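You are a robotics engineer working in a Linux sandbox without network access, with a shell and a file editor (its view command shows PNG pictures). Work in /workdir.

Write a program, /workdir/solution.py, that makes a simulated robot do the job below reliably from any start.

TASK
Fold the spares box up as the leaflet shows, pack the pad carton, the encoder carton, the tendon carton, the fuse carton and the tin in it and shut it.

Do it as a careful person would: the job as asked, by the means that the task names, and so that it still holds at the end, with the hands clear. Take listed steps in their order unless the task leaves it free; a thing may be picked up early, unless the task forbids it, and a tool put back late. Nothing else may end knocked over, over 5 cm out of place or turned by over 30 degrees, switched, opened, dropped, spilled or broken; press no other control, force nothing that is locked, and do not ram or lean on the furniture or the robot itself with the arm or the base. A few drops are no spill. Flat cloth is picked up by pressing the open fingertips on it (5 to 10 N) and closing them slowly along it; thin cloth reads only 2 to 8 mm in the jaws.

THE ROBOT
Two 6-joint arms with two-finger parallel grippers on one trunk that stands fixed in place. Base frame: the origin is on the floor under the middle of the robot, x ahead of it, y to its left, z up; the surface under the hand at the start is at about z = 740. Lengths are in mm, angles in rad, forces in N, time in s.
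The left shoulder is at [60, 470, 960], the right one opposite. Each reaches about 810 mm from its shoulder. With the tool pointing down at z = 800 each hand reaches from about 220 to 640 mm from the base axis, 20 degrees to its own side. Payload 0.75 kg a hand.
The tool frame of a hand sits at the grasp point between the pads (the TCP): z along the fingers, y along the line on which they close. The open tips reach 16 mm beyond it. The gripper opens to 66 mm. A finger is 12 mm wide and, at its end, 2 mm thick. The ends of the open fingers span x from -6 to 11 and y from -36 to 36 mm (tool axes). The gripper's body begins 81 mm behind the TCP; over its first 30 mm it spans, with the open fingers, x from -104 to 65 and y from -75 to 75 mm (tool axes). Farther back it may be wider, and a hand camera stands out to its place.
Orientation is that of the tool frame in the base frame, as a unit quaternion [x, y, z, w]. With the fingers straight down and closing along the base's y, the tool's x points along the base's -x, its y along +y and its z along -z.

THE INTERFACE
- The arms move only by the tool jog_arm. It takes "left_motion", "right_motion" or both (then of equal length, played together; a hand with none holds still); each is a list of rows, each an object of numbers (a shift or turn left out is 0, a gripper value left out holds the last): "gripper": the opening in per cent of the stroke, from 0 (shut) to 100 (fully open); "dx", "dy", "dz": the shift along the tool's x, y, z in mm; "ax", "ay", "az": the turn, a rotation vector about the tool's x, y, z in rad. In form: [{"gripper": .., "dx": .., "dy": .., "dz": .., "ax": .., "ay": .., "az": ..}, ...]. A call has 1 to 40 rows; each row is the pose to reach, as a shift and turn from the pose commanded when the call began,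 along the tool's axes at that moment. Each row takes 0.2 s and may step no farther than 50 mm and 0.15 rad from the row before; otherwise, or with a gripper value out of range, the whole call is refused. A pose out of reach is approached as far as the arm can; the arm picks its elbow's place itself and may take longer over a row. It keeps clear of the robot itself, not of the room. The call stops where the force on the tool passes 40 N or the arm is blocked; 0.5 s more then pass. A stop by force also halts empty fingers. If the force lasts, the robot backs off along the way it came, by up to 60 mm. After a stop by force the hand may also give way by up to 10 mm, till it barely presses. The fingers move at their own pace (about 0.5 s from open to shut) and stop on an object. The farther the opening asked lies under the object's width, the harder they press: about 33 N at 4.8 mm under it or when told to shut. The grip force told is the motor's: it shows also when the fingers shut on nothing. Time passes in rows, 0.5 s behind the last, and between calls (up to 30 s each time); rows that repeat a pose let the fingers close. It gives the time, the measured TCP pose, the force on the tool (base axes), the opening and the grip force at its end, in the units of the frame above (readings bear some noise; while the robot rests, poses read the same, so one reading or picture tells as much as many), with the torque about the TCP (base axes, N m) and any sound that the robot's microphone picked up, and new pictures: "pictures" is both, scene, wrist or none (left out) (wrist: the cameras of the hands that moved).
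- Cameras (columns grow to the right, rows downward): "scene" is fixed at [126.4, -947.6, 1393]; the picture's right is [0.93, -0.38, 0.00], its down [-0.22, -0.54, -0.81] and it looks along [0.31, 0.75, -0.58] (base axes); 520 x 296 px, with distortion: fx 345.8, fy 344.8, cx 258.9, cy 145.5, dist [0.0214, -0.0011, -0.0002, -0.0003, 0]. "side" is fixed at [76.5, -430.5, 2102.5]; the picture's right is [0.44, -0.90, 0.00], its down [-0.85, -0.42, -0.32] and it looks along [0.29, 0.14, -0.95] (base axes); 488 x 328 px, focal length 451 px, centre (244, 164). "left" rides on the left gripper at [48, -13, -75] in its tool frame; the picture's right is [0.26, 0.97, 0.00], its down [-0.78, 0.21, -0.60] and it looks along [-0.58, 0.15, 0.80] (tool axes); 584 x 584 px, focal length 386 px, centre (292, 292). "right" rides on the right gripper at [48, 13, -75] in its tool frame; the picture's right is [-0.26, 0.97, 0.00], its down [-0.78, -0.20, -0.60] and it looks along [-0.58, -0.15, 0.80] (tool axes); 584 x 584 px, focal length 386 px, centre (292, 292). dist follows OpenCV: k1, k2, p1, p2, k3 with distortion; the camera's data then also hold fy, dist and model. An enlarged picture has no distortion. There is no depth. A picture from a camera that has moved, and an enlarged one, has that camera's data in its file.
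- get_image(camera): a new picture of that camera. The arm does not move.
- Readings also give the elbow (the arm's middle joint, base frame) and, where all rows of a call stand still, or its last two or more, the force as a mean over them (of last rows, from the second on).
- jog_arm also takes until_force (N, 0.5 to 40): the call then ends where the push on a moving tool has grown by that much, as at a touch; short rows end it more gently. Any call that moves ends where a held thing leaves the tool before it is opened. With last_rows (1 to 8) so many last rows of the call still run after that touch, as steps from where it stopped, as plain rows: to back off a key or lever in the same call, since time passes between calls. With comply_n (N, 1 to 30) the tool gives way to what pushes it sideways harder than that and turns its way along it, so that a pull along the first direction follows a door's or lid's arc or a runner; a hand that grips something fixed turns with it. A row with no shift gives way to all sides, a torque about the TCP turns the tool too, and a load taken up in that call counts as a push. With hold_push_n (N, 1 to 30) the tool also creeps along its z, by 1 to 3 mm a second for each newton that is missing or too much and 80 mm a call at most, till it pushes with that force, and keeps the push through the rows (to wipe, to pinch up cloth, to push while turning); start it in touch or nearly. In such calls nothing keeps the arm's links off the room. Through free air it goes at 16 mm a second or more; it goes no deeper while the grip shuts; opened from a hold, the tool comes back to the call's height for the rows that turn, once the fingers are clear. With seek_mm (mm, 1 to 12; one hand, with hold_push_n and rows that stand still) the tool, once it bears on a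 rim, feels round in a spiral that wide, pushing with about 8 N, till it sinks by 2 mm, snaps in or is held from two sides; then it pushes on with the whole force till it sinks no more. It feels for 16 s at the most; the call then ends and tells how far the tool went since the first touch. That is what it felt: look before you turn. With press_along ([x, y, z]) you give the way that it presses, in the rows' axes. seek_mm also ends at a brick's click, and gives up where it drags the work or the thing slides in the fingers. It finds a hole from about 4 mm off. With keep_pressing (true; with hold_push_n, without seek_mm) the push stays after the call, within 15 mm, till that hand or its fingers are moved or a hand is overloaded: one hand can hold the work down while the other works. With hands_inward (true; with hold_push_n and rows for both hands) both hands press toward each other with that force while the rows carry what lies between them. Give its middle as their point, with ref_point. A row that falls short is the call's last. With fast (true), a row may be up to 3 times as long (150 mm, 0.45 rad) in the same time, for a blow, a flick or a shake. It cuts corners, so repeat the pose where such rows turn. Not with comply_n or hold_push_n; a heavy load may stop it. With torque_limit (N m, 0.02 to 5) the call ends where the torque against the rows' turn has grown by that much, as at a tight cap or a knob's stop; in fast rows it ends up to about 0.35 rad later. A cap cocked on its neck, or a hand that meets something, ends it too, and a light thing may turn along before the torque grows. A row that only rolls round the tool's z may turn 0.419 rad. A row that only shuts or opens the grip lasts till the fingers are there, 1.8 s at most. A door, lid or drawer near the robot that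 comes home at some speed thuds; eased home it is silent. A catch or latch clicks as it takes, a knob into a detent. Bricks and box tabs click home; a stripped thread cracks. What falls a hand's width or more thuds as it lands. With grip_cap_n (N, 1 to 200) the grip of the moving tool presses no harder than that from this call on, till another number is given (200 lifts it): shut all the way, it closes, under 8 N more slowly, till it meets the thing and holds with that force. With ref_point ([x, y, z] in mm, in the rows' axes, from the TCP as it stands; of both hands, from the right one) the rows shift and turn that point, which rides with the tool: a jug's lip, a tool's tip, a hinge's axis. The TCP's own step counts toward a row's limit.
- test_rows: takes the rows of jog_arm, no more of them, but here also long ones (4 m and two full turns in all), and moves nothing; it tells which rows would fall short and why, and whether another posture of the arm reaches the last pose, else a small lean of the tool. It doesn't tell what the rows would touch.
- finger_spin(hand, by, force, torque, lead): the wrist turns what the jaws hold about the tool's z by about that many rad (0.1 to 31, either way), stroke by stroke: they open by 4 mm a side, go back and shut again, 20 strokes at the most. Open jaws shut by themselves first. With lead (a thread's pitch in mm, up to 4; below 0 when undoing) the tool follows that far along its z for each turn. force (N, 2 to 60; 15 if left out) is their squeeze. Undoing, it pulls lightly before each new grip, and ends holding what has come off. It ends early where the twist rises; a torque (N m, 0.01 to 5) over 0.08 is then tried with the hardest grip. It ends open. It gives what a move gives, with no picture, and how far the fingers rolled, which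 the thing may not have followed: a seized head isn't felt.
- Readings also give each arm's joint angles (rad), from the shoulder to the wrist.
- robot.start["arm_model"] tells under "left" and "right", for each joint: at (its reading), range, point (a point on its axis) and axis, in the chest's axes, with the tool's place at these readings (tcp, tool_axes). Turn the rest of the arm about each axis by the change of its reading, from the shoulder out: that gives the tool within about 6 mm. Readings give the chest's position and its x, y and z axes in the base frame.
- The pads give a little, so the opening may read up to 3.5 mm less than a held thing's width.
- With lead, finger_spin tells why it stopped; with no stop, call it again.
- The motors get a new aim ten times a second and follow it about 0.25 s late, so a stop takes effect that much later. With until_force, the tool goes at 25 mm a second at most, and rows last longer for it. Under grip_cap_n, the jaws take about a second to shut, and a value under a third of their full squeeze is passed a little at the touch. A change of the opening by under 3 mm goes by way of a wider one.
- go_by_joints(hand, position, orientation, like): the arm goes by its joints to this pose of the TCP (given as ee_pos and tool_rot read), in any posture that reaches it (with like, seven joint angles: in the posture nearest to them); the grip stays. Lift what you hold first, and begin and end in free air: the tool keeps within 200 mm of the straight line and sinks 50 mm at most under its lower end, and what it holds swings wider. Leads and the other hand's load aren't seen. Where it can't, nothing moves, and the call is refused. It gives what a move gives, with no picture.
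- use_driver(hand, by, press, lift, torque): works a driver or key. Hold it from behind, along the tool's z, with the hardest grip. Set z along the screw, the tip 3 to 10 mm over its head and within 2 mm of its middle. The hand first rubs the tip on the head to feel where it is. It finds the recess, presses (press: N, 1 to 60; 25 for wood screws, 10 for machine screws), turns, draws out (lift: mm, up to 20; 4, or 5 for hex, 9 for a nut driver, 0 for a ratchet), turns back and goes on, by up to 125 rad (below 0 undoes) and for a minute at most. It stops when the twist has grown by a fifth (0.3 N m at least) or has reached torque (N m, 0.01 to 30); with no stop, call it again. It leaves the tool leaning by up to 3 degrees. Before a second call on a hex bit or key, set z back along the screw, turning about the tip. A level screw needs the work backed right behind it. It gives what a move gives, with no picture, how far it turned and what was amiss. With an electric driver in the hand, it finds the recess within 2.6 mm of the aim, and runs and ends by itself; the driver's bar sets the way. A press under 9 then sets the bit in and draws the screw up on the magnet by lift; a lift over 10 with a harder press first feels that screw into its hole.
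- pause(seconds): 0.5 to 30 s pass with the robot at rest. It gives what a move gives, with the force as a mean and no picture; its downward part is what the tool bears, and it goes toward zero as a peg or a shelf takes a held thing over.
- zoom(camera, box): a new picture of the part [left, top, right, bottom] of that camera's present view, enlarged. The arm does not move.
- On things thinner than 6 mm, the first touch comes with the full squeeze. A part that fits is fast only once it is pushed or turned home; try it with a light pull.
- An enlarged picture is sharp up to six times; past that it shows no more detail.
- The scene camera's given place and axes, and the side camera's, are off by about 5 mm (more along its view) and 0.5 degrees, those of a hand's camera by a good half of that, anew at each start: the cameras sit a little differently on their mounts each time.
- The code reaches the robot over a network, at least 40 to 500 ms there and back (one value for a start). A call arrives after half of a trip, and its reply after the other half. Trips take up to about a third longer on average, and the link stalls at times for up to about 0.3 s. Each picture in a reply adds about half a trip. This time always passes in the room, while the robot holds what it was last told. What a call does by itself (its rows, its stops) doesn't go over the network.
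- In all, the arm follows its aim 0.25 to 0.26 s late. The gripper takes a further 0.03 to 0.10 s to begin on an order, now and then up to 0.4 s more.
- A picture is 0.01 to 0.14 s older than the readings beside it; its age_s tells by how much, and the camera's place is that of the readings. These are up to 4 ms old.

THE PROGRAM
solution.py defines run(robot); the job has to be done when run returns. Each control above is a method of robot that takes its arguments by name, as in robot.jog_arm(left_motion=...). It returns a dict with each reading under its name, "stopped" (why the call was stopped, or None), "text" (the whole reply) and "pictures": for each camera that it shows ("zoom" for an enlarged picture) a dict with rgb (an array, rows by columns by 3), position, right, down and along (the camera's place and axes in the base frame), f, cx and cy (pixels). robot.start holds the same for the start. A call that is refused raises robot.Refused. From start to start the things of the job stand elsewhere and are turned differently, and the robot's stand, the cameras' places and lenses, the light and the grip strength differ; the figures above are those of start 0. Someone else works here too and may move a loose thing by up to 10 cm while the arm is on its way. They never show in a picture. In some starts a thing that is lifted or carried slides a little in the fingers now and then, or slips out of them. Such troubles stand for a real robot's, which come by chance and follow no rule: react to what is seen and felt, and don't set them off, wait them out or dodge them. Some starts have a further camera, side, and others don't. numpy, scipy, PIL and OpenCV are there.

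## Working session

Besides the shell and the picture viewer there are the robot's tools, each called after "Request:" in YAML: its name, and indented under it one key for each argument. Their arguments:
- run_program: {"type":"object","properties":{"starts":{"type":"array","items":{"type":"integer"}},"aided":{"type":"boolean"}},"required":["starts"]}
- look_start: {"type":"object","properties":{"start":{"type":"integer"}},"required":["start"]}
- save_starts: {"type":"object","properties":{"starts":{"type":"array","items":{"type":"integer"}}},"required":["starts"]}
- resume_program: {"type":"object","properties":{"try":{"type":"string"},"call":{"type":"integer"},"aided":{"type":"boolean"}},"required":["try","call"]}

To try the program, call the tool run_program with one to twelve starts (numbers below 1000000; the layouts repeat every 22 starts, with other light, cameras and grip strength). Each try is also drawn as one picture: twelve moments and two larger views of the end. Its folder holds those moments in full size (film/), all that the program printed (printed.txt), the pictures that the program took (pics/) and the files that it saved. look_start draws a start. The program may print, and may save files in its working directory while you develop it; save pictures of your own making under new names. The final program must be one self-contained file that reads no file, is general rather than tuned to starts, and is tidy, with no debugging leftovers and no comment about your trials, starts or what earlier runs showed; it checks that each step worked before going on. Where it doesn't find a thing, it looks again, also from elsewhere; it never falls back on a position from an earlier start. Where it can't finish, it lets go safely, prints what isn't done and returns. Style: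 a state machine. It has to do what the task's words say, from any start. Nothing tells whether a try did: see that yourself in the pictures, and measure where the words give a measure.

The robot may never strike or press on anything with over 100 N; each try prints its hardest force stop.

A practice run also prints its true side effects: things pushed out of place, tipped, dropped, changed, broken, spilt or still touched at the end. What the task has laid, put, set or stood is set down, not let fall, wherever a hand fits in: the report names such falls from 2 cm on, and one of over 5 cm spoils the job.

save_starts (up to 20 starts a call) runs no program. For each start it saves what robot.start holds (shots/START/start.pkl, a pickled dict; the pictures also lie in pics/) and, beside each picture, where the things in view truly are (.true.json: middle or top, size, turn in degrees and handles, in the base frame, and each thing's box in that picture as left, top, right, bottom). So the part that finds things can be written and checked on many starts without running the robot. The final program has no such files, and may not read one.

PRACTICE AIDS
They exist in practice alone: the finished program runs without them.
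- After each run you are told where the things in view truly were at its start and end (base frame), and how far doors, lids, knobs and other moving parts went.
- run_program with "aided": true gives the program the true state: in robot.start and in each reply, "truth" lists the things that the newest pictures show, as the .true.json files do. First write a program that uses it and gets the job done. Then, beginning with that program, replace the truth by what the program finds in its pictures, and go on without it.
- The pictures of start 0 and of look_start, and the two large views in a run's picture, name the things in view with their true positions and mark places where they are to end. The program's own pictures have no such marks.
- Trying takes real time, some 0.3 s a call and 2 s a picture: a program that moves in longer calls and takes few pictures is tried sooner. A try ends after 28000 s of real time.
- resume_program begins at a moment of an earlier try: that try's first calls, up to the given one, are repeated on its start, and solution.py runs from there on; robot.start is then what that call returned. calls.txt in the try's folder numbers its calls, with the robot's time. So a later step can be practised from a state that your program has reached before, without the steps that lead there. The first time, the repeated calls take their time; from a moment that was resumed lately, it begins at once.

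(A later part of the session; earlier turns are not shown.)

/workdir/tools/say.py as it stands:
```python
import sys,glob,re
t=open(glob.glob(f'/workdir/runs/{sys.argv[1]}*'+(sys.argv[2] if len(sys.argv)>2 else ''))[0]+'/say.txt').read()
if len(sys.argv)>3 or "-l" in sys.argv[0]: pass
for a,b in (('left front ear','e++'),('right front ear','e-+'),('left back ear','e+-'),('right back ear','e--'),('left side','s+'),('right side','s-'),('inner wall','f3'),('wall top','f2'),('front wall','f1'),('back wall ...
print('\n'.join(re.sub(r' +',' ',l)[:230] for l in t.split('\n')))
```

```bash
cd /workdir && cat src/a_geom.py src/b_arm.py src/c_box.py
```

```text
"""Folds the spares box as its leaflet shows, packs the four cartons and the tin, and shuts it.

Lengths are in mm. A pose is a 4 x 4 matrix; a hand's pose is that of the point midway between
its fingertips. The box frame lies on the table under the middle of the box's floor, with y
toward the front wall and z up.
"""
import re

import cv2
import numpy as np
from scipy.ndimage import map_coordinates
from scipy.spatial.transform import Rotation

X, Y, Z = np.eye(3)
TABLE = 740.0


# ---------------------------------------------------------------- geometry

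def vec(*values):
    return np.array(values, float)


def unit(v):
    return v / np.linalg.norm(v, axis=-1, keepdims=True)


def sind(degrees):
    return np.sin(np.radians(degrees))


def cosd(degrees):
    return np.cos(np.radians(degrees))


def wrap(angle):
    return (angle + np.pi) % (2 * np.pi) - np.pi


def rot(rotvec):
    return cv2.Rodrigues(np.asarray(rotvec, float))[0]


def rotvec(matrix):
    return Rotation.from_matrix(matrix).as_rotvec()


def pose(position=(0, 0, 0), axes=np.eye(3)):
    out = np.eye(4)
    out[:3, :3], out[:3, 3] = axes, position
    return out


def turn(axis, angle, point=(0, 0, 0)):
    """The rigid motion that turns by `angle` (rad) about `axis` through `point`."""
    axes = rot(axis * angle)
    return pose(point - axes @ point, axes)


def hand_pose(position, along, across):
    """A pose with the fingers pointing `along` and closing, as nearly as may be, `across`."""
    z = unit(along)
    y = unit(across - z * (across @ z))
    return pose(position, np.column_stack([np.cross(y, z), y, z]))


def carry(frame, points):
    return np.asarray(points, float) @ frame[:3, :3].T + frame[:3, 3]


def shifted(frame, shift):
    return pose(shift) @ frame


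def blend(a, b, share):
    spin = rotvec(a[:3, :3].T @ b[:3, :3])
    return pose(a[:3, 3] + share * (b[:3, 3] - a[:3, 3]), a[:3, :3] @ rot(share * spin))


def apart(a, b):
    """The distance (mm) and the angle (rad) between two poses."""
    return np.linalg.norm(a[:3, 3] - b[:3, 3]), np.linalg.norm(rotvec(a[:3, :3].T @ b[:3, :3]))


class Trouble(Exception):
    """A step did not go as it should."""


# ---------------------------------------------------------------- the arms

TIP = pose((3.6, 0, 16))                                   # the fingertips' middle, seen from the TCP
STROKE = 66.0                                              # the fingers' widest opening
JOINTS = [0, 1, 3, 4, 5, 6]                                # the readings that are real joints
PLAY = vec(3.0, 15.0, 9.5, 3.0, 4.5, 2.5) * 1e-3           # half of each joint's dead band, rad
SAG = vec(0, 2.3, 1.7, 0, 0, 0) * 1e-3                     # rad per N m of the arm's weight
STIFFNESS = vec(75, 220, 170, 60, 100, 10)                 # N m per rad
JOINT_STEP = vec(0.10, 0.08, 0.11, 0.13, 0.13, 0.25)       # rad per row in free travel
FORWARD = np.column_stack([-Z, Y, X])                      # the tool's axes with a straight wrist


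class Arm:
    """One arm's kinematics, and what it was last told.

    Joint vectors are true angles: the motors' readings plus `zero`, which is found from pictures.
    """

    def __init__(self, start, name):
        model = start["arm_model"][name]
        points = np.array(model["point"]) + start["chest position"]
        self.name = name
        self.sign = model["axis"][0][2]
        self.limits = np.array(model["range"])[JOINTS]
        self.shoulder = points[1]
        upper = points[3] - points[1]
        self.upper = np.linalg.norm(upper)
        self.fore = np.linalg.norm(points[5] - points[3])
        self.hand = np.linalg.norm(np.add(model["tcp"], start["chest position"]) - points[5])
        heading = rot(Z * self.sign * model["at"][0]) @ X
        self.crank = np.arctan2(upper @ heading, upper[2]) - model["at"][1]
        self.zero = np.zeros(6)
        self.bias = np.zeros(6)         # lag that sag and dead band leave unexplained
        self.drive = np.zeros(6)        # the side of its dead band on which each joint is driven
        self.effort = np.zeros(6)       # how far each joint is commanded beyond its goal, to push
        self.told = None                # the TCP pose that the robot takes as commanded
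        self.opening = STROKE
        self.read(start)
        self.goal = self.joints

    def read(self, reply):
        self.tcp = pose(reply[self.name + "_ee_pos"],
                        Rotation.from_quat(reply[self.name + "_tool_rot"]).as_matrix())
        self.motors = np.array(reply[self.name + "_joint angles"])[JOINTS]
        self.width = reply[self.name + "_grip_width"]
        for _ in range(2):              # the pose is read more finely than the angles
            tip, axes, points = self.chain(self.motors)
            wanted = self.tcp @ TIP
            jacobian = np.vstack([np.cross(axes, tip[:3, 3] - points).T / 0.1, axes.T / 0.001])
            miss = np.r_[(wanted - tip)[:3, 3] / 0.1, rotvec(wanted[:3, :3] @ tip[:3, :3].T) / 0.001]
            self.motors += np.linalg.solve(jacobian.T @ jacobian + np.eye(6) / 0.001 ** 2, jacobian.T @ miss)

    @property
    def joints(self):
        return self.motors + self.zero

    @property
    def pose(self):
        return self.fk(self.joints)

    @property
    def aimed(self):
        return self.fk(self.goal)

    def chain(self, q):
        """The hand's pose, and each joint's axis and a point on it."""
        base = rot(Z * self.sign * q[0])
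        elbow = self.shoulder + base @ rot(Y * (q[1] + self.crank)) @ Z * self.upper
        fore = base @ rot(Y * (q[1] + q[2] - np.pi / 2))
        wrist = elbow + fore[:, 0] * self.fore
        bent = fore @ rot(X * self.sign * q[3]) @ rot(Y * q[4])
        tip = pose(wrist + bent[:, 0] * self.hand, bent @ rot(X * self.sign * q[5]) @ FORWARD) @ TIP
        axes = np.array([Z * self.sign, base[:, 1], base[:, 1], fore[:, 0] * self.sign,
                         bent[:, 1], bent[:, 0] * self.sign])
        return tip, axes, np.array([self.shoulder, self.shoulder, elbow, wrist, wrist, wrist])

    def fk(self, q):
        return self.chain(q)[0]

    def ik(self, tip, margin=0.03):
        """The joints for a hand pose, elbow up and wrist bent down; None where it is out of reach."""
        reach = carry(tip, -TIP[:3, 3] - Z * self.hand) - self.shoulder
        span = np.linalg.norm(reach)
        if not 150 < span < self.upper + self.fore - 4:
            return None
        heading = np.arctan2(reach[1], reach[0])
        lift = np.arccos((self.upper ** 2 + span ** 2 - self.fore ** 2) / (2 * self.upper * span))
        bend = np.arccos((span ** 2 - self.upper ** 2 - self.fore ** 2) / (2 * self.upper * self.fore))
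        q1 = np.arccos(reach[2] / span) - lift - self.crank
        q2 = bend + self.crank
        m = (rot(Z * heading) @ rot(Y * (q1 + q2 - np.pi / 2))).T @ tip[:3, :3] @ FORWARD.T
        q = vec(self.sign * heading, q1, q2, self.sign * np.arctan2(m[1, 0], -m[2, 0]),
                np.arccos(np.clip(m[0, 0], -1, 1)), self.sign * np.arctan2(m[0, 1], m[0, 2]))
        motors = q - self.zero
        inside = (motors > self.limits[:, 0] + margin).all() and (motors < self.limits[:, 1] - margin).all()
        return q if inside and q[4] > 0.2 else None

    def solve(self, tip):
        q = self.ik(tip, margin=0.0)
        if q is None:
            raise Trouble(f"the {self.name} hand can't reach {np.round(tip[:3, 3])}")
        return q

    def sag(self, q):
        """How far the arm's weight turns each joint from its command."""
        tip, axes, points = self.chain(q)
        shoulder, elbow, wrist = points[1:4]
        outer = 0.73 * (0.3 * elbow + 0.7 * wrist) + 0.72 * (0.55 * wrist + 0.45 * tip[:3, 3])
        inner = 0.8 * (0.28 * shoulder + 0.72 * elbow)
        lever = np.cross(axes[1], Z) * 9.81e-3
        return SAG * vec(0, (inner + outer - 2.25 * shoulder) @ lever, (outer - 1.45 * elbow) @ lever, 0, 0, 0)

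    def command(self, q):
        """The TCP pose to command so that the joints come to rest at q."""
        drive = np.clip(self.drive + self.effort / PLAY * 6, -1, 1)
        return self.fk(q - self.zero - self.sag(q) - self.bias + PLAY * drive + self.effort) @ pose(-TIP[:3, 3])

    def pushing(self, q, force, point):
        """The effort with which the hand, at the joints q, exerts the force at the point."""
        _, axes, pivots = self.chain(q)
        return np.cross(axes, point - pivots) @ force * 1e-3 / STIFFNESS

    def line(self, poses, speed, spin):
        """Joint vectors, one a row, that lead from the last goal straight through the poses."""
        out, here, q = [], self.aimed, self.goal
        for there in poses:
            length, angle = apart(here, there)
            count = max(1, int(np.ceil(max(length / speed, angle / spin) * 5 - 1e-6)))
            for i in range(1, count + 1):
                following = self.solve(blend(here, there, i / count))
                if np.abs(following - q).max() > 1.0:
                    raise Trouble(f"the {self.name} wrist would have to flip")
                out += self.sweep(q, following)
                q = following
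            here = there
        return out

    def track(self, steps):
        """Rows for (pose, opening) or (pose, opening, force, point at which the hand exerts it)."""
        rows = []
        for there, opening, *push in steps:
            q = self.solve(there)
            rows.append((q, opening, self.pushing(q, *push) if push else np.zeros(6)))
        return rows

    @staticmethod
    def sweep(start, end):
        """Joint vectors, one a row, that lead evenly from start to end."""
        count = max(1, int(np.ceil(np.abs((end - start) / JOINT_STEP).max())))
        return list(start + np.outer(np.arange(1, count + 1) / count, end - start))


class Hands:
    """Moves the arms, making up for their joints' sag and dead band."""

    def __init__(self, robot):
        self.robot = robot
        self.left, self.right = Arm(robot.start, "left"), Arm(robot.start, "right")
        self.reply = robot.start

    def call(self, control, **arguments):
        self.reply = getattr(self.robot, control)(**arguments)
        for arm in (self.left, self.right):
            if arm.name + "_ee_pos" in self.reply:
                arm.read(self.reply)
        return self.reply

    def anchor(self, arm):
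        """Makes the commanded pose known, by commanding the pose that the arm is in."""
        arm.goal, arm.drive, arm.effort = arm.joints, np.zeros(6), np.zeros(6)
        arm.told = arm.command(arm.goal)
        try:
            self.call("go_by_joints", hand=arm.name, position=arm.told[:3, 3].tolist(),
                      orientation=Rotation.from_matrix(arm.told[:3, :3]).as_quat().tolist())
        except self.robot.Refused:
            pass

    def play(self, tracks, free=True, loose=False, **options):
        """Plays {arm: [(joints, opening, effort), ...]} row by row; `free` tells that nothing is touched."""
        length = max(map(len, tracks.values()))
        steps = {}
        for arm, track in tracks.items():
            if arm.told is None:
                self.anchor(arm)
            last = arm.joints if free else arm.goal
            steps[arm] = []
            for q, opening, arm.effort in track + [track[-1]] * (length - len(track)):
                arm.drive = np.clip(arm.drive + (q - last) / 0.002, -1, 1)
                steps[arm].append((arm.command(q), opening))
                last = q
            arm.goal, arm.opening, _ = track[-1]
        rows = {arm: [] for arm in tracks}
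        for i in range(length):
            before = {arm: rows[arm][-1][0] if i else arm.told for arm in tracks}
            parts = int(max(max(np.divide(apart(before[arm], steps[arm][i][0]), (48, 0.145))) for arm in tracks)) + 1
            for arm in tracks:
                target, opening = steps[arm][i]
                rows[arm] += [(blend(before[arm], target, k / parts), opening) for k in range(1, parts + 1)]
        total, first = len(next(iter(rows.values()))), 0
        while first < total:
            motion = {}
            for arm in tracks:
                chunk = rows[arm][first:first + 40]
                origin = np.linalg.inv(arm.told)
                motion[arm.name + "_motion"] = [self.row(origin @ target, opening) for target, opening in chunk]
                arm.told = chunk[-1][0]
            reply = self.call("jog_arm", **motion, **options)
            fault = reply["stopped"] or "out of reach" * ("out of reach" in reply["text"])
            if not fault:
                first += 40
                continue
            if not (loose and "held thing" in fault):
                for arm in tracks:
                    arm.told, arm.goal = None, arm.joints
                raise Trouble(fault)
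            first += int(re.search(r"row (\d+)", fault)[1]) - 1
            for arm in tracks:
                planned = arm.goal, arm.drive, arm.effort
                self.anchor(arm)
                arm.goal, arm.drive, arm.effort = planned
                rows[arm].insert(first, (blend(arm.told, rows[arm][first][0], 0.5), rows[arm][first][1]))
            total += 1

    @staticmethod
    def row(step, opening):
        values = [*step[:3, 3], *rotvec(step[:3, :3]), np.clip(100 * opening / STROKE, 0, 100)]
        return dict(zip(("dx", "dy", "dz", "ax", "ay", "az", "gripper"), map(float, values)))

    def move(self, arm, poses, opening=None, speed=120.0, spin=0.6, free=True, **options):
        """Leads one hand straight through the poses, at `speed` mm and `spin` rad a second at most."""
        opening = arm.opening if opening is None else opening
        self.play({arm: [(q, opening, np.zeros(6)) for q in arm.line(poses, speed, spin)]}, free, **options)

    def follow(self, arm, steps, **options):
        """Leads one hand, in touch with its work, through (pose, opening[, force, point]), one a row."""
        self.play({arm: arm.track(steps)}, False, **options)

    def settle(self, arm, within=0.8, tries=4):
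        """In free air, corrects the hand until it is that near its goal."""
        for _ in range(tries):
            miss = arm.joints - arm.goal
            if apart(arm.pose, arm.aimed)[0] < within and np.abs(miss).max() < 0.012:
                break
            arm.bias += 0.5 * np.clip(miss, -0.012, 0.012) * (np.abs(arm.drive) > 0.9)
            self.play({arm: [(arm.goal, arm.opening, arm.effort)]})

    def grip(self, arm, opening, **options):
        self.play({arm: [(arm.goal, opening, arm.effort)] * 2}, False, **options)


# ---------------------------------------------------------------- the box's shape

CARD = 2.5                      # thickness


def both_halves(half):
    return half + [(-x, y) for x, y in half[::-1]]


def make_panels():
    """name: (parent, a point of the crease, the way out from it, outline), as the blank lies flat."""
    panels = {
        "floor": (None, (0, 0), Y, both_halves([(81.4, 86.6), (81.4, -86.7)])),
        "front": ("floor", (0, 86.6), Y, both_halves([(83, 137.6), (83, 86.6)])),
        "rim": ("front", (0, 137.6), Y, both_halves([(78.8, 144.4), (78.8, 137.6)])),
        "inner": ("rim", (0, 144.4), Y, both_halves([(27, 193.5), (28.5, 196.6), (61.5, 196.6), (63, 193.5),
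                                                     (76, 193.5), (78.8, 144.4)])),
        "back": ("floor", (0, -86.7), -Y, both_halves([(81.5, -86.7), (81.5, -137.5)])),
        "lid": ("back", (0, -137.5), -Y, both_halves([(77.5, -137.5), (77.5, -301.3)])),
        "flap": ("lid", (0, -301.3), -Y, both_halves([(72.3, -301.3), (60.5, -344.3)])),
    }
    side = [(81.4, 84.1), (132.5, 84.1), (132.5, -84.1), (81.4, -84.1)]
    ear = [(84.8, 142.4), (120.8, 142.4), (130.8, 122.7), (130.8, 83.2), (84.8, 83.2)]
    wing = [(77.5, -144.3), (86, -146.3), (94, -151.5), (103, -161), (111.5, -174.5), (120.2, -191.7),
            (120.2, -278), (77.5, -294.3)]
    for s in (1, -1):
        panels["side", s] = ("floor", (81.4 * s, 0), X * s, [(x * s, y) for x, y in side])
        for e in (1, -1):
            panels["ear", s, e] = (("side", s), (0, 83.2 * e), Y * e, [(x * s, y * e) for x, y in ear])
        panels["wing", s] = ("lid", (76.4 * s, 0), X * s, [(x * s, y) for x, y in wing])
    return {name: (parent, vec(*point, CARD / 2), way, np.array([(x, y, CARD / 2) for x, y in outline]))
            for name, (parent, point, way, outline) in panels.items()}


PANELS = make_panels()
CREASES = list(PANELS)[1:]


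def edge_samples(outline, step=4.0):
    """Points along a panel's outline, and the outward direction at each."""
    points, outward = [], []
    for a, b in zip(outline, np.roll(outline, -1, axis=0)):
        length = np.linalg.norm(b - a)
        if length >= 8:
            normal = np.cross(b - a, Z) / length
            normal *= np.sign(normal @ (a - outline.mean(axis=0)))
            for s in np.linspace(2.5, length - 2.5, max(2, int(length / step))):
                points.append(a + (b - a) * s / length)
                outward.append(normal)
    return np.array(points), np.array(outward)


SAMPLES = {name: edge_samples(panel[3]) for name, panel in PANELS.items()}


def folded(angles, floor=np.eye(4)):
    """Where each panel is carried when the creases are at these angles (degrees; flat if left out)."""
    frames = {"floor": floor}
    for name in CREASES:
        parent, point, way, _ = PANELS[name]
        frames[name] = frames[parent] @ turn(np.cross(way, Z), np.radians(angles.get(name, 0.0)), point)
    return frames


def lineage(name):
    """The creases between a panel and the floor."""
    return [] if name == "floor" else [name] + lineage(PANELS[name][0])
```

```bash
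cd /workdir && cat src/d_vision.py src/e_rig.py src/z_dev.py; cat b build.py ex/p20.py
```

```text
# ---------------------------------------------------------------- seeing

class View:
    """A picture with its camera. Card is told from the table by its redness, log(red / green)."""

    def __init__(self, picture, arm=None):
        self.picture, self.arm = picture, arm
        self.rgb = picture["rgb"]
        self.log = np.log(cv2.GaussianBlur(self.rgb.astype(np.float32), (0, 0), 0.8) + 4)
        self.red = self.log[..., 0] - self.log[..., 1]
        self.light = self.log.max(axis=2)
        axes = Rotation.from_matrix(np.column_stack([picture[k] for k in ("right", "down", "along")]))
        self.given = self.frame = pose(picture["position"], axes.as_matrix())
        if arm:
            self.motors = arm.motors.copy()
            self.mount = np.linalg.inv(arm.fk(arm.motors)) @ self.given

    @property
    def eye(self):
        return self.frame[:3, 3]

    def project(self, points):
        p = self.picture
        local = (points - self.eye) @ self.frame[:3, :3]
        xy = local[..., :2] / np.maximum(local[..., 2:], 1.0)
        if "dist" in p:
            square = np.minimum((xy ** 2).sum(axis=-1, keepdims=True), 2.0)
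            xy = xy * (1 + p["dist"][0] * square + p["dist"][1] * square ** 2)
        return xy * (p["f"], p.get("fy", p["f"])) + (p["cx"], p["cy"])

    def gradient(self, points, normals):
        """How far each point's image moves along its normal as the point moves in space."""
        at = self.project(points)
        return np.column_stack([((self.project(points + 0.1 * axis) - at) * normals).sum(axis=1) / 0.1
                                for axis in np.eye(3)])

    @staticmethod
    def sample(image, pixels, outside=np.nan):
        return map_coordinates(image, [pixels[..., 1] - 0.5, pixels[..., 0] - 0.5], order=1, cval=outside)

    def paint(self, polygons):
        """A mask of what the polygons cover."""
        mask = np.zeros(self.red.shape, np.uint8)
        for polygon in polygons:
            depth = (polygon - self.eye) @ self.frame[:3, 2] - 15
            kept = []
            for a, b, da, db in zip(polygon, np.roll(polygon, -1, axis=0), depth, np.roll(depth, -1)):
                kept += [a] * int(da > 0) + [a + (b - a) * da / (da - db + 1e-9)] * int(da * db < 0)
            if len(kept) > 2:
                cv2.fillPoly(mask, [np.rint((self.project(np.array(kept)) - 0.5) * 8).astype(np.int32)], 1, shift=3)
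        return mask

    def steps(self, pixels, normals, reach, card):
        """Along each normal, the offset (px) at which card gives way to what lies behind; nan if none."""
        offsets = np.arange(-reach - 4, reach + 4.01, 0.5)
        beside = normals[:, None, None, ::-1] * (-1, 1) * vec(-2, 0, 2)[:, None]
        grid = pixels[:, None, None] + normals[:, None, None] * offsets[:, None, None] + beside
        red = self.sample(self.red, grid).mean(axis=2)
        light = self.sample(self.light, grid, 0.0).min(axis=2)
        inner, outer = red[:, :-16], red[:, 16:]
        drop = red[:, 5:-11] - red[:, 11:-5]
        offsets = offsets[8:-8]
        fits = ((inner - outer > 0.04) & (inner - outer < 0.3) & (np.abs(inner - card) < 0.06)
                & (np.minimum(light[:, :-16], light[:, 16:]) > np.log(45)))
        score = np.where(fits, np.minimum(drop, 0.1 + 0.1 * drop), 0) * np.exp(-0.25 * (offsets / reach) ** 2)
        rows, best = np.arange(len(pixels)), np.clip(np.nan_to_num(score).argmax(axis=1), 1, len(offsets) - 2)
        before, peak, after = (drop[rows, best + k] for k in (-1, 0, 1))
        fine = np.clip(0.25 * (before - after) / np.minimum(before - 2 * peak + after, -1e-6), -0.5, 0.5)
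        return np.where(score[rows, best] > 0.022, offsets[best] + fine, np.nan)


def plan_view(view, image, step, height=TABLE):
    """The image as seen from above on a level plane, and the base-frame point of each cell."""
    x, y = np.meshgrid(np.arange(100, 800, step), np.arange(-750, 500, step), indexing="ij")
    points = np.dstack([x, y, np.full(x.shape, height)])
    ahead = (points - view.eye) @ view.frame[:3, 2] > 20
    return np.where(ahead, view.sample(image, view.project(points)), np.nan), points


def table_redness(view):
    """The table's redness: the lower one of the two common values on the table's plane."""
    red, points = plan_view(view, view.red, 8.0)
    light, _ = plan_view(view, view.light, 8.0)
    blue, _ = plan_view(view, view.log[..., 1] - view.log[..., 2], 8.0)
    usable = (points[..., 0] > 250) & (points[..., 0] < 620) & (points[..., 1] < 200) & (light > np.log(70))
    if usable.sum() < 50:
        return np.nan
    usable &= blue > np.percentile(blue[usable], 70) - 0.15
    return np.percentile(red[usable], 20)


def find_blank(views):
    """Searches the whole table for the flat blank: (x, y, yaw) and how well it matches, up to 1."""
    step, evidence = 4.0, 0
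    for view in views:
        red, points = plan_view(view, view.red - table_redness(view), step)
        lit = plan_view(view, view.light, step)[0] > np.log(60)
        evidence = evidence + lit * (1.0 * ((red > 0.055) & (red < 0.16)) - 1.0 * (red < 0.04))
    half = 95
    padded = cv2.copyMakeBorder(np.clip(evidence, -1, 1).astype(np.float32), *[half] * 4, cv2.BORDER_CONSTANT)
    best = (-1, None)
    for yaw in np.radians(np.arange(-180, 180, 3)):
        shape = np.zeros((2 * half + 1,) * 2, np.uint8)
        for panel in PANELS.values():
            cv2.fillPoly(shape, [np.rint(carry(turn(Z, yaw), panel[3])[:, 1::-1] / step + half).astype(np.int32)], 1)
        template = 2.0 * shape - cv2.dilate(shape, np.ones((15, 15), np.uint8))
        _, score, _, (j, i) = cv2.minMaxLoc(cv2.matchTemplate(padded, template.astype(np.float32), cv2.TM_CCORR))
        best = max(best, (score / np.abs(template).sum(), (*points[i, j, :2], yaw)), key=lambda b: b[0])
    return vec(*best[1]), best[0]


SHAKE = vec(0.25, 0.25, 0.25, 0.001, 0.001, 0.001)        # by how much a single picture's camera may be off


class World:
    """A Kalman filter on the box's place and creases, the joints' zeros and the cameras' mounts."""

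    PLACE = slice(0, 3)
    ANGLES = slice(3, 17)
    ZERO = {"left": slice(17, 23), "right": slice(23, 29)}
    MOUNT = {"left": slice(29, 35), "right": slice(35, 41), "scene": slice(41, 47)}
    SHAKE = slice(47, 53)       # the error of a camera's place in one single picture

    def __init__(self):
        self.x = np.zeros(53)
        self.cov = np.diag(np.r_[[20, 20, 0.1], [1e-4] * 14, [0.015, 0.005, 0.008, 0.05, 0.05, 0.07] * 2,
                                 [4, 4, 4, 0.005, 0.005, 0.005] * 2, [6, 6, 6, 0.008, 0.008, 0.008], [1] * 6] ** 2)

    @property
    def box(self):
        return pose((self.x[0], self.x[1], TABLE), rot(Z * self.x[2]))

    @property
    def angles(self):
        return dict(zip(CREASES, np.degrees(self.x[self.ANGLES])))

    def reset(self, index, values, spread):
        """Forgets what is known of some entries, and puts a guess in its place."""
        self.x[index] = values
        self.cov[index, :] = self.cov[:, index] = 0
        index = np.atleast_1d(np.arange(len(self.x))[index])
        self.cov[index, index] = np.square(spread)

    def expect(self, crease, degrees, spread):
        self.reset(3 + CREASES.index(crease), np.radians(degrees), np.radians(spread))

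    def loosen(self, distance):
        """Allows for the box having slid about that far."""
        self.reset(self.PLACE, self.x[self.PLACE], (distance, distance, distance / 150))

    def aim(self, view):
        """Sets the view's camera where the filter has it."""
        mount = self.x[self.MOUNT[view.arm.name if view.arm else "scene"]] + self.x[self.SHAKE]
        nominal = view.arm.fk(view.motors + self.x[self.ZERO[view.arm.name]]) @ view.mount if view.arm else view.given
        view.frame = nominal @ pose(mount[:3], rot(mount[3:]))

    def jacobian(self, view, points, normals, panels):
        """How each point's image moves along its normal with each entry of the filter."""
        grad = view.gradient(points, normals)
        out = np.zeros((len(points), len(self.x)))

        def about(axis, point):
            return np.cross(points - point, grad) @ axis

        out[:, :2], out[:, 2] = grad[:, :2], about(Z, self.box[:3, 3])
        frames = folded(self.angles, self.box)
        for i, crease in enumerate(CREASES):
            carried = np.isin(panels, [k for k, name in enumerate(PANELS) if crease in lineage(name)])
            _, point, way, _ = PANELS[crease]
            out[:, 3 + i] = carried * about(frames[crease][:3, :3] @ np.cross(way, Z), carry(frames[crease], point))
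        axes = view.frame[:3, :3]
        camera = -np.hstack([grad @ axes, np.cross(points - view.eye, grad) @ axes])
        out[:, self.MOUNT[view.arm.name if view.arm else "scene"]] = out[:, self.SHAKE] = camera
        if view.arm:
            _, axes, pivots = view.arm.chain(view.motors + self.x[self.ZERO[view.arm.name]])
            out[:, self.ZERO[view.arm.name]] = -np.column_stack([about(a, p) for a, p in zip(axes, pivots)])
        return out

    def outline(self, view):
        """Points of the box's silhouette: on the flat blank, their panels, their pixels and normals."""
        frames = folded(self.angles, self.box)
        mask = view.paint([carry(frames[name], panel[3] + Z * face * CARD / 2)
                           for name, panel in PANELS.items() for face in (-1, 1)])
        found = []
        for k, name in enumerate(PANELS):
            flat, outward = SAMPLES[name]
            axes, points = frames[name][:3, :3], carry(frames[name], flat)
            pixels = view.project(points)
            along = view.project(points + np.cross(outward, Z) @ axes.T) - pixels
            normals = unit(along[:, ::-1] * (-1, 1) + 1e-9)
            normals *= np.sign(((view.project(points + outward @ axes.T) - pixels) * normals).sum(axis=1))[:, None]
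            face = np.sign(((view.project(points + axes[:, 2]) - pixels) * normals).sum(axis=1))
            flat = flat + np.outer(face, Z) * CARD / 2
            pixels = view.project(carry(frames[name], flat))
            free = np.all([view.sample(mask, pixels + normals * gap, 1) == 0 for gap in (2.5, 4, 6)], axis=0)
            free &= (points - view.eye) @ view.frame[:3, 2] > 25
            found.append((flat[free], np.full(free.sum(), k), pixels[free], normals[free]))
        return *(np.concatenate(part) for part in zip(*found)), mask

    def placed(self, flat, panels):
        frames = np.array(list(folded(self.angles, self.box).values()))[panels]
        return np.einsum("nij,nj->ni", frames[:, :3, :3], flat) + frames[:, :3, 3]

    def observe(self, views):
        """Fits the filter to the silhouettes in the views; gives the share of lit edge points that match."""
        self.reset(self.SHAKE, 0, SHAKE)
        prior, information = self.x.copy(), np.linalg.inv(self.cov)
        reaches = []
        for view in views:
            self.aim(view)
            flat, panels, _, normals, _ = self.outline(view)
            jacobian = self.jacobian(view, self.placed(flat, panels), normals, panels)
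            spread = np.sqrt(((jacobian @ self.cov) * jacobian).sum(axis=1))
            reaches.append(min(2.5 * np.percentile(np.r_[spread, 1], 80), 50))
        for shrink in (1, 1, 0.7, 0.5, 0.35, 0.2, 0.1, 0.05, 0):
            matches, lit = [], 0
            for view, reach in zip(views, reaches):
                self.aim(view)
                reach = np.ceil(max(reach * shrink, 3))
                flat, panels, pixels, normals, mask = self.outline(view)
                card = view.red[(mask > 0) & (view.light > np.log(60))]
                if len(flat) and len(card):
                    offsets = view.steps(pixels, normals, reach, np.percentile(card, 60))
                    good = np.isfinite(offsets)
                    lit += np.all([view.sample(view.light, pixels + normals * k, 0.0) > np.log(60)
                                   for k in (-5, 5)], axis=0).sum()
                    matches.append((view, reach, flat[good], panels[good], normals[good],
                                    (pixels + normals * offsets[:, None])[good]))
            for narrowing in (3, 5, 8):
                total, pull, matched = information.copy(), information @ (self.x - prior), 0
                for view, reach, flat, panels, normals, seen in matches:
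                    self.aim(view)
                    points = self.placed(flat, panels)
                    miss = ((view.project(points) - seen) * normals).sum(axis=1)
                    jacobian = self.jacobian(view, points, normals, panels)
                    scale = max(0.6, reach / narrowing)
                    weight = 0.4 / (scale ** 2 + miss ** 2)
                    total += jacobian.T @ (jacobian * weight[:, None])
                    pull += jacobian.T @ (weight * miss)
                    matched += (np.abs(miss) < 1.5).sum()
                self.x -= np.linalg.solve(total, pull)
        self.cov = np.linalg.inv(total)
        for view in views:
            self.aim(view)
        return matched, lit


# ---------------------------------------------------------------- hands and eyes together

HULL = np.array([(0, 35, 0), (0, -35, 0), (0, 75, -97), (0, -75, -97), (-108, 25, -97), (-108, -25, -97),
                 (65, 35, -80), (65, -35, -80), (65, 0, -130), (-108, 0, -140)], float)   # the hand's corners


class Rig(Hands):
    """The hands, with their cameras and what these have told of the box."""

    def __init__(self, robot):
        super().__init__(robot)
        self.world = World()

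    def other(self, arm):
        return self.left if arm is self.right else self.right

    def view(self, arm=None):
        """A new picture from a hand's camera, or from the scene's."""
        camera = arm.name if arm else "scene"
        view = View(self.call("get_image", camera=camera)["pictures"][camera], arm)
        self.world.aim(view)
        return view

    def observe(self, views):
        result = self.world.observe(views)
        for arm in (self.left, self.right):
            zero = self.world.x[World.ZERO[arm.name]].copy()
            arm.goal, arm.zero = arm.goal + zero - arm.zero, zero
        return result

    def travel(self, goals, opening=None, **options):
        """Sweeps arms by their joints to {arm: joints}."""
        self.play({arm: [(step, arm.opening if opening is None else opening, np.zeros(6)) for step in arm.sweep(arm.goal, q)]
                   for arm, q in goals.items()}, **options)

    def rest(self, arm):
        """The joints at which an arm waits, high up on its own side."""
        side = np.sign(arm.shoulder[1])
        return arm.ik(hand_pose((330, 400 * side, 960), -Z, Y))

    def aloft(self, arm, q):
        """Whether the hand is well clear of the table's things, the leaflet and the other arm there."""
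        x, y, z = (carry(arm.fk(q), HULL) - Z * TABLE).T
        return bool(np.all((z > 60) & (z > -y - 380) & (x < 560 + z / 4) & (x > 170) & (x + z > 340)
                           & (y * np.sign(arm.shoulder[1]) > -230)))

    def calibrate(self, arm, count):
        """Looks at the flat blank from those places that tell most about the arm's zeros."""
        world, rng, choices = self.world, np.random.default_rng(0), []
        model = View(self.robot.start["pictures"][arm.name], Arm(self.robot.start, arm.name))
        model.arm = arm
        edges = carry(world.box, np.concatenate([samples[0] for samples in SAMPLES.values()]))
        for _ in range(4000):
            along = unit(vec(*rng.uniform(-1, 1, 2), -1))
            axes = hand_pose((0, 0, 0), along, rot(Z * rng.uniform(-np.pi, np.pi)) @ Y)
            camera = axes @ model.mount
            sight = camera[:3, :3] @ unit(vec(0, -0.25, 1))
            q = arm.ik(shifted(axes, rng.choice(edges) - sight * rng.uniform(170, 300) - camera[:3, 3]), 0.2)
            if q is None or sight[2] > -0.55 or abs(q[3]) > 1.2 or abs(q[5]) > 2.3 or not self.aloft(arm, q):
                continue
            model.motors = q - arm.zero
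            world.aim(model)
            flat, panels, pixels, normals, _ = world.outline(model)
            seen = pixels[:, 1] < model.picture["cy"]
            jacobian = world.jacobian(model, world.placed(flat, panels), normals, panels)[seen]
            choices.append((q, jacobian.T @ np.linalg.solve(
                4 * np.eye(seen.sum()) + (jacobian[:, World.SHAKE] * SHAKE ** 2) @ jacobian[:, World.SHAKE].T,
                jacobian)))
            if len(choices) == 70:
                break
        kept = slice(0, World.SHAKE.start)
        known, chosen = np.linalg.inv(world.cov[kept, kept]), []
        while choices and len(chosen) < count:
            q, gain = choices.pop(np.argmax([np.linalg.slogdet(known + gain[kept, kept])[1] for _, gain in choices]))
            known += gain[kept, kept]
            chosen.append(q)
        while chosen:
            q = chosen.pop(np.argmin([np.abs((q - arm.goal) / JOINT_STEP).max() for q in chosen]))
            self.fly(arm, q)
            self.observe([self.view(arm)])

    def fly(self, arm, q, opening=None):
        """Sweeps to the joints q, lifting the hand on the way where it would come too low."""
        for lift in (0, 40, 80, 120):
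            path = arm.sweep(arm.goal, q)
            path = [step - np.sin(np.pi * (i + 1) / len(path)) * vec(0, lift / 400, 0, 0, 0, 0)
                    for i, step in enumerate(path)]
            if all(self.aloft(arm, step) for step in path[1:-1]):
                break
        self.play({arm: [(step, arm.opening if opening is None else opening, np.zeros(6)) for step in path]})


# ---------------------------------------------------------------- DEV ONLY
import pickle, base64, zlib, traceback, time as _time
np.set_printoptions(suppress=True, linewidth=200, precision=1)

def say(*a):
    with open('say.txt', 'a') as f: print(*a, file=f)

class Spy:
    def __init__(s, robot, n0=0):
        s._r = robot; s.start = robot.start; s.Refused = robot.Refused; s.n = n0; s.log = []; s.truth = {}; s.rig = None
        s.note(robot.start)
    def note(s, r):
        s.fresh = {t['name'].replace('spares box ', ''): t for t in r.get('truth') or []}
        s.truth.update(s.fresh)
    def __getattr__(s, name):
        f = getattr(s._r, name)
        def g(**kw):
            r = f(**kw); s.n += 1; s.note(r)
            st = {a.name: dict(goal=a.goal.copy(), zero=a.zero.copy(), told=a.told, drive=a.drive.copy(), bias=a.bias.copy()) for a in (s.rig.left, s.rig.right)} if s.rig else None
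            s.log.append((s.n, name, {k: (len(v) if k.endswith('motion') else v) for k, v in kw.items()}, r, st, s.rig.world.x.copy() if s.rig else None))
            if r.get('stopped'): say('  STOP', s.n, r['stopped'])
            return r
        return g

def freeze(rig):
    import copy
    d = {k: v for k, v in rig.__dict__.items() if k not in ('robot', 'reply', 'left', 'right', 'world')}
    return copy.deepcopy(dict(n=rig.robot.n, own=d, left=rig.left.__dict__, right=rig.right.__dict__, world=rig.world.__dict__, start=rig.robot.start0))

def snap(rig, label):
    pickle.dump(freeze(rig), open(f'snap_{rig.robot.n:03d}_{label}.pkl', 'wb')); say(f'== snap {rig.robot.n} {label} t={rig.reply.get("time_s")}')

def make(robot, cls):
    st = pickle.loads(zlib.decompress(base64.b64decode(SNAP))) if SNAP else None
    spy = Spy(robot, st['n'] if st else 0)
    if st:
        now = spy.start; spy.start = st['start']
    spy.start0 = {k: v for k, v in spy.start.items() if k not in ('truth', 'text')}
    spy.start0['pictures'] = {k: dict(p, rgb=np.zeros_like(p['rgb'])) for k, p in spy.start['pictures'].items()}
    rig = cls(spy); spy.rig = rig
    if st:
        rig.__dict__.update(st['own']); rig.left.__dict__.update(st['left']); rig.right.__dict__.update(st['right']); rig.world.__dict__.update(st['world'])
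        rig.reply = now; w = rig.world
        if len(w.x) == 52:
            w.x = np.insert(w.x, 16, 0); w.cov = np.insert(np.insert(w.cov, 16, 0, 0), 16, 0, 1); w.cov[16, 16] = 1e-6
            w.reset(17, np.radians(-1.7), np.radians(0.08)); z = w.x[17:23].copy(); rig.left.goal = rig.left.goal + z - rig.left.zero; rig.left.zero = z
        for a in (rig.left, rig.right): a.read(now)
    return rig

def truebox(rig):
    b = rig.robot.truth['spares box']; return vec(b['centre'][0], b['centre'][1], wrap(np.radians(b['yaw'] + 180)))

def angles(rig, look=True):
    if look: rig.call('get_image', camera='scene')
    f = rig.robot.fresh; b = f.get('spares box', {})
    return ' '.join(f"{k}={t['now']}" for k, t in f.items() if 'now' in t and abs(t['now']) > 0.5) + f" | box {b.get('centre')} {b.get('yaw')} tilt {b.get('tilt')}"

def where(rig, arm):
    B = np.linalg.inv(rig.world.box); p = B @ arm.pose; a = B @ arm.aimed
    return f"{rig.robot.n} {arm.name[0]} at {p[:3, 3]} aim {a[:3, 3]} rot {np.degrees(rotvec(p[:3, :3] @ a[:3, :3].T))} w={arm.width} F={rig.reply.get(arm.name + '_contact_force')}"

def run(robot):
    rig = make(robot, globals().get('Job', Rig))
    try: experiment(rig)
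    except Exception: say('\n'.join(l for l in traceback.format_exc().split('\n') if '~~' not in l and '^^' not in l)[-700:])
    finally:
        snap(rig, 'end')
        pickle.dump(rig.robot.log, open('log.pkl', 'wb'))

def finger(B, point, along, across, opening, side=1):
    """hand pose such that the finger on the `side` of `across` has its tip (inner edge) at point; box frame"""
    h = hand_pose(vec(*point), along, across)
    return B @ shifted(h, -h[:3, 1] * side * opening / 2)

def pick(arm, T, near=None):
    """T or T rolled by 180"""
    c = [(t, arm.ik(t)) for t in (T, T @ turn(Z, np.pi))]
    c = [(t, q) for t, q in c if q is not None]
    return min(c, key=lambda c: abs(c[1][5]))[0]

def zoom(g, arm, point, k=4):
    """zoom of the hand camera about a base-frame point"""
    v = View(g.robot.start['pictures'][arm.name], None); a0 = Arm(g.robot.start, arm.name)
    m = g.world.x[World.MOUNT[arm.name]]
    v.frame = arm.pose @ np.linalg.inv(a0.pose) @ v.given @ pose(m[:3], rot(m[3:]))
    h = 292 / k; x, y = np.clip(v.project(point), h, 584 - h)
    g.call('zoom', camera=arm.name, box=[float(x - h), float(y - h), float(x + h), float(y + h)])


def tell(g, arm, tag=''):
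    B = np.linalg.inv(g.world.box); p = B @ arm.pose; a = B @ arm.aimed; r = g.reply
    say(f"{g.robot.n} {tag} at {p[:3, 3]} d {(p - a)[:3, 3]} r {np.degrees(rotvec(p[:3, :3] @ a[:3, :3].T))} w={arm.width} g={r.get(arm.name + '_grasp_force')} F={np.linalg.norm(r.get(arm.name + '_contact_force', 0)):.0f} |", angles(g, False))
#!/bin/bash
# ./b ex/p.py [run call]
cd /workdir; cat ex/lib1.py $1 > /tmp/ex.py
if [ -n "$2" ]; then ./build.py /tmp/ex.py $(ls runs/$2*/snap_$(printf %03d $3)_*.pkl | head -1); else ./build.py /tmp/ex.py; fi
#!/usr/bin/env python3
"""build.py [experiment.py [snapshot.pkl]] -> solution.py"""
import sys,glob,base64,zlib
s=''.join(open(f).read().rstrip('\n')+'\n\n\n' for f in sorted(glob.glob('/workdir/src/[a-y]_*.py')))
if len(sys.argv)>1:
    s+=open('/workdir/src/z_dev.py').read()+open(sys.argv[1]).read()
    s+='\nSNAP = '+(repr(base64.b64encode(zlib.compress(open(sys.argv[2],'rb').read()))) if len(sys.argv)>2 else 'None')+'\n'
open('/workdir/solution.py','w').write(s.rstrip('\n')+'\n'); compile(s,'s','exec'); print(len(s.splitlines()),'lines')
def experiment(g):
    L,R,w=g.left,g.right,g.world; roll=np.pi
    C=crease(g,'flap',0); g.fly(R,R.solve(hand(C,20,85,0,roll)),50); relook(g,R)
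    Cf=crease(g,'front',0); rl=rollfor(L,lambda r:[hand(Cf,-3.4,z,0,r) for z in (33,90)]); g.fly(L,L.solve(hand(Cf,-3.4,90,0,rl)),36); g.move(L,[hand(Cf,-3.4,33,0,rl)]); g.grip(L,0); tell(g,L,'anchor')
    G=grip_on('flap',22,0,roll); P=lambda b,l,f: on(g,'flap',{'back':b,'lid':l,'flap':f},G)
    g.move(R,[shifted(P(0,0,65),-P(0,0,65)[:3,2]*40),P(0,0,65)],speed=70,opening=30); g.grip(R,0); tell(g,R,'clamped')
    for part in ((10,20,30,40),(50,60,70)):
        g.move(R,[P(b,0,65-b*0.3) for b in part],speed=70,free=False); tell(g,R,'b')
    g.call('pause',seconds=2)
    g.move(R,[P(b,0,f) for b,f in ((55,52),(40,58),(26,60))],speed=70,free=False); g.grip(R,50); T=R.aimed; g.move(R,[shifted(T,-T[:3,2]*50)]); g.view(); tell(g,R,'free'); snap(g,'raised')
    w.x[:3]=truebox(g)+(3.5,1,0)
    b=np.degrees(np.arcsin((g.robot.truth['lid']['centre'][2]-741)/133)); say(b)
    g.grip(L,36); g.move(L,[hand(Cf,-3.4,75,0,rl),hand(Cf,25,70,-40,rl)]); g.move(L,[hand(Cf,15,42,-40,rl),hand(Cf,4,40,-40,rl)],opening=0,speed=40); tell(g,L,'stop'); snap(g,'stop')
    shovel(g,b); tuck(g)
```

```bash
cd /workdir && cat runs/062_start14/say.txt | cut -c1-420; ls runs/062_start14 runs/062_start14/pics runs/062_start14/film; cat tools/sl.sh tools/mos.py
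```

```text
   look 47 48 [ 5.3  2.  -0.3]
512 anchor at [ 1.3 85.  27.1] d [ 1.3  1.8 -5.9] r [0.5 0.3 0.1] w=8.3 g=30.7 F=11 | wall top=78.4 inner wall=102.0 front wall=89.9 left front ear=89.8 lid flap=60.0 left side=88.6 right side=88.6 left lid wing=92.9 | box [386.0, -16.0, 741.0] -179.0 tilt 0
514 clamped at [   0.6 -308.2   22.1] d [0.6 2.4 0.9] r [ 0.4 -0.3  0.2] w=1.8 g=31.1 F=12 | wall top=78.4 lid flap=62.9 inner wall=102.0 front wall=90.0 left front ear=89.6 left side=88.7 left lid wing=92.9 right side=88.7 | box [385.0, -16.0, 741.0] -179.0 tilt 0
515 b at [   1.7 -250.1  160.6] d [ 1.7 -0.2 -0.6] r [ 0.3 -0.1  0.4] w=1.8 g=30.7 F=10 | wall top=78.4 lid flap=51.3 inner wall=102.0 front wall=90.5 left front ear=90.0 lid=11.8 left side=88.7 right side=88.7 left lid wing=92.9 | box [386.0, -17.0, 743.0] -179.0 tilt 1
516 b at [   0.5 -151.   223.6] d [0.5 0.1 0.6] r [0.3 0.2 0.4] w=1.8 g=30.2 F=17 | wall top=78.1 lid flap=41.9 inner wall=102.3 front wall=90.3 left front ear=89.9 left side=88.7 lid=11.7 right side=88.7 left lid wing=92.9 | box [387.0, -17.0, 743.0] -179.0 tilt 1
521 free at [   1.8 -287.7  171.2] d [ 1.8 -3.1  4. ] r [ 0.3 -0.1  0.2] w=49.3 g=None F=0 | wall top=77.8 inner wall=102.5 front wall=89.8 left front ear=89.6 lid flap=59.8 left side=88.7 right side=88.7 left lid wing=92.9 | box [385.0, -17.0, 741.0] -179.0 tilt 0
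== snap 521 raised t=None
22.082413194472256
524 stop at [ 4.1 90.5 37.4] d [ 0.9  1.  -2.6] r [ 0.3  0.2 -0.1] w=0.0 g=21.4 F=10 | wall top=76.5 front wall=89.6 inner wall=102.5 left front ear=89.6 lid flap=59.8 left side=88.7 right side=88.7 left lid wing=92.9 | box [385.0, -17.0, 741.0] -179.0 tilt 0
== snap 524 stop t=903.5
roll 3.141592653589793
526 under at [  -1.9 -288.    51.8] d [-1.9  0.6  1.4] r [ 0.  -0.3  0.3] w=0.0 g=24.3 F=8 | wall top=76.5 front wall=89.6 inner wall=102.5 lid flap=59.8 left front ear=89.6 left lid wing=92.9 right lid wing=88.7 left side=88.7 | box [385.0, -17.0, 741.0] -179.0 tilt 0
527 b41 at [   2.6 -246.3  119.4] d [ 2.6 -2.4  2.8] r [ 0.  -1.   0.1] w=11.8 g=0.1 F=8 | wall top=76.5 front wall=89.6 inner wall=102.5 lid flap=59.8 left front ear=89.6 lid=3.2 left lid wing=92.9 right lid wing=88.7 left side=88.7 | box [385.0, -16.0, 741.0] -179.0 tilt 0
528 b63 at [   3.1 -194.1  153.2] d [ 3.1 -2.3  2. ] r [-0. -1. -0.] w=53.8 g=0.0 F=7 | wall top=76.4 front wall=89.6 inner wall=102.6 left front ear=89.6 lid flap=59.7 lid=7.9 left lid wing=92.9 right lid wing=88.7 left side=88.7 | box [385.0, -16.0, 742.0] -179.0 tilt 0
529 b86 at [   3.3 -118.7  169. ] d [ 3.3 -2.8  0.3] r [ 0.3 -0.3 -0.1] w=65.0 g=0.1 F=10 | wall top=76.3 front wall=89.6 inner wall=102.6 left front ear=89.6 lid=9.4 lid flap=59.7 left lid wing=92.9 right lid wing=88.7 left side=88.7 | box [385.0, -16.0, 741.0] -179.0 tilt 0
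531 low at [   2.5 -115.3   79.5] d [ 2.5 -4.2 -0.3] r [-0.2 -0.3 -0. ] w=65.0 g=None F=0 | wall top=75.5 front wall=89.6 inner wall=103.4 left front ear=89.6 lid=6.9 back wall=83.3 left back ear=89.1 right back ear=89.1 left lid wing=92.9 | box [385.0, -16.0, 741.0] -179.0 tilt 0
== snap 531 low t=None
533 l24 at [  5.7 -89.9  78.5] d [ 5.7 -3.3  1. ] r [ 0.1 -1.  -0.1] w=65.0 g=None F=0 | wall top=75.5 front wall=89.7 inner wall=103.4 left front ear=89.6 lid=18.4 back wall=90.5 left back ear=90.1 right back ear=90.1 left lid wing=92.9 | box [387.0, -15.0, 741.0] -179.0 tilt 0
535 l57 at [  5.5 -67.5  63.8] d [ 5.5 -1.3  2.4] r [ 0.7 -0.5 -0.4] w=65.1 g=None F=0 | wall top=75.5 front wall=89.7 inner wall=103.4 back wall=90.5 left front ear=89.6 lid=53.2 left back ear=90.1 right back ear=90.1 lid flap=59.3 | box [387.0, -15.0, 741.0] -179.0 tilt 0
== snap 535 hooked t=None
roll 0
536 off at [  5.3 141.2 148.9] d [ 1.2  1.6 -1.1] r [ 0.1  0.1 -0. ] w=0.0 g=21.7 F=7 | back wall=90.5 lid=53.5 left back ear=90.0 right back ear=90.0 lid flap=59.3 left lid wing=92.9 right lid wing=88.7 left side=88.7 right side=88.7 | box [387.0, -15.0, 741.0] -179.0 tilt 0
538 above at [  2.3  30.  144.4] d [ 2.3  4.1 -2.7] r [0.7 0.3 0.4] w=65.9 g=None F=0 | lid flap=83.9 back wall=90.5 lid=53.6 left back ear=90.0 right back ear=90.0 left lid wing=92.9 right lid wing=88.7 wall top=75.5 left side=88.7 right side=88.7 | box [387.0, -15.0, 741.0] -179.0 tilt 0
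540 on lid at [ -1.9  64.3 105.5] d [-1.9 -1.2  0.5] r [ 0.1  0.2 -0.2] w=65.8 g=None F=0 | lid flap=60.8 back wall=90.5 lid=62.4 left back ear=90.0 wall top=75.5 right back ear=90.0 left lid wing=92.9 right lid wing=88.7 left side=88.7 right side=88.7 | box [387.0, -16.0, 741.0] -178.0 tilt 0
542 folded at [19.4 75.2 91. ] d [19.4 20.9 -2.7] r [ 1.8 -0.3  1.2] w=38.5 g=None F=0 | lid flap=31.0 wall top=75.5 back wall=86.4 lid=81.0 left back ear=89.3 right back ear=89.3 left lid wing=91.0 right lid wing=88.7 left side=88.7 right side=88.7 | box [403.0, -27.0, 747.0] 179.0 tilt 4
544 in at [16.9 79.4 63.8] d [16.9 19.3 -4.7] r [1.2 0.  1.8] w=37.5 g=None F=0 | lid flap=31.7 wall top=75.5 back wall=87.1 left back ear=89.4 lid=87.7 right back ear=89.4 left lid wing=90.5 right lid wing=88.7 left side=88.7 right side=88.7 | box [402.0, -28.0, 746.0] 180.0 tilt 3
== snap 544 in t=None
545 opened at [ 3.7 76.9 70.8] d [ 3.7  2.3 -0.6] r [-0.1  0.2  0.7] w=60.6 g=2.1 F=15 | lid flap=22.1 wall top=75.5 back wall=86.9 lid=83.6 left back ear=89.4 right back ear=89.4 left lid wing=90.5 right lid wing=88.7 left side=88.7 right side=88.7 | box [395.0, -22.0, 741.0] -180.0 tilt 0
547 down at [ 1.6 80.4 51.3] d [1.6 3.5 5.5] r [0.2 0.2 0.4] w=60.6 g=None F=0 | lid flap=11.2 wall top=76.9 back wall=87.7 left back ear=89.4 lid=90.4 right back ear=89.4 left lid wing=90.5 right lid wing=88.7 left side=89.1 right side=89.1 | box [394.0, -22.0, 741.0] -179.0 tilt 0
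['taken']
== snap 547 down t=None
548 R off at [  -1.  -165.6  163.4] d [0.8 0.5 2. ] r [ 0.1 -0.3 -0. ] w=65.0 g=0.0 F=12 | lid flap=11.2 wall top=77.0 lid=90.5 right lid wing=88.7 right side=89.1 left lid wing=90.5 left side=89.1 back wall=87.6 right back ear=89.4 left back ear=89.4 | box [394.0, -22.0, 741.0] -179.0 tilt 0
551 free at [  2.2  80.  135.4] d [ 0.6 -0.1 -1. ] r [ 0.2  0.2 -0.5] w=59.8 g=None F=0 | lid flap=31.2 wall top=76.9 lid=63.9 right lid wing=88.7 left lid wing=90.5 back wall=83.2 right side=89.1 left side=89.1 right back ear=89.1 left back ear=89.1 | box [394.0, -22.0, 741.0] -179.0 tilt 0
553 later at [  3.7  79.3 141.9] d [ 2.1 -0.8  5.5] r [-0.2 -0.2 -0.5] w=59.8 g=None F=0 | lid flap=31.3 wall top=76.9 lid=61.9 inner wall=102.1 front wall=89.6 right lid wing=88.6 left lid wing=90.5 back wall=82.6 right side=89.1 left side=89.0 right back ear=89.0 | box [394.0, -22.0, 741.0] -179.0 tilt 0
== snap 553 end t=None
runs/062_start14:
calls.txt
film
film.png
log.pkl
pics
printed.txt
say.txt
snap_521_raised.pkl
snap_524_stop.pkl
snap_531_low.pkl
snap_535_hooked.pkl
snap_544_in.pkl
snap_547_down.pkl
snap_553_end.pkl
solution.py

runs/062_start14/film:
00_868s.png
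01_897s.png
02_916s.png
03_918s.png
04_920s.png
05_926s.png
06_926s.png
07_930s.png
08_932s.png
09_937s.png
10_942s.png
11_963s.png

runs/062_start14/pics:
591_right.json
591_right.png
603_scene.json
603_scene.png
613_scene.json
613_scene.png
615_scene.json
615_scene.png
617_scene.json
617_scene.png
620_left.json
620_left.png
622_scene.json
622_scene.png
624_scene.json
624_scene.png
626_scene.json
626_scene.png
629_scene.json
629_scene.png
633_scene.json
633_scene.png
635_left.json
635_left.png
#!/bin/bash
python3 /workdir/tools/say.py $@ | sed 's/f2=[0-9.]* //;s/f3=[0-9.]* //;s/f1=[0-9.]* //;s/e[+-][+]=[0-9.]* //g;s/s[+-]=[0-9.]* //g;s/ r \[[^]]*\]//'
import sys,glob,cv2,numpy as np
# mos.py run pattern [cols] [width] [first] [last] [crop x0 y0 x1 y1]
run=glob.glob(f'/workdir/runs/{sys.argv[1]}*')[0]; fs=sorted(glob.glob(f'{run}/{sys.argv[2]}'))
a=[int(x) for x in sys.argv[3:]]+[None]*9; cols=a[0] or 3; W=a[1] or 450; fs=fs[a[2]:a[3]]
ims=[]
for f in fs:
    im=cv2.imread(f)
    if a[4] is not None: im=im[a[5]:a[7],a[4]:a[6]]
    im=cv2.resize(im,(W,int(W*im.shape[0]/im.shape[1])),interpolation=cv2.INTER_AREA if im.shape[1]>W else cv2.INTER_CUBIC); cv2.putText(im,f.split('/')[-1][:-4],(3,14),0,0.45,(0,255,255),1); ims.append(im)
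H=max(i.shape[0] for i in ims); ims=[np.pad(i,((0,H-i.shape[0]),(0,0),(0,0))) for i in ims]
while len(ims)%cols: ims.append(ims[0]*0)
cv2.imwrite('/workdir/out/a.png',np.vstack([np.hstack(ims[i:i+cols]) for i in range(0,len(ims),cols)]))
```

```bash
cd /workdir && python3 tools/mos.py 062 'pics/6[12]*_scene.png' 3 520 2 8 150 40 460 240 && cp out/a.png out/b.png; python3 tools/mos.py 062 'film/*.png' 3 520 5 11
```

```text
(no output)
```

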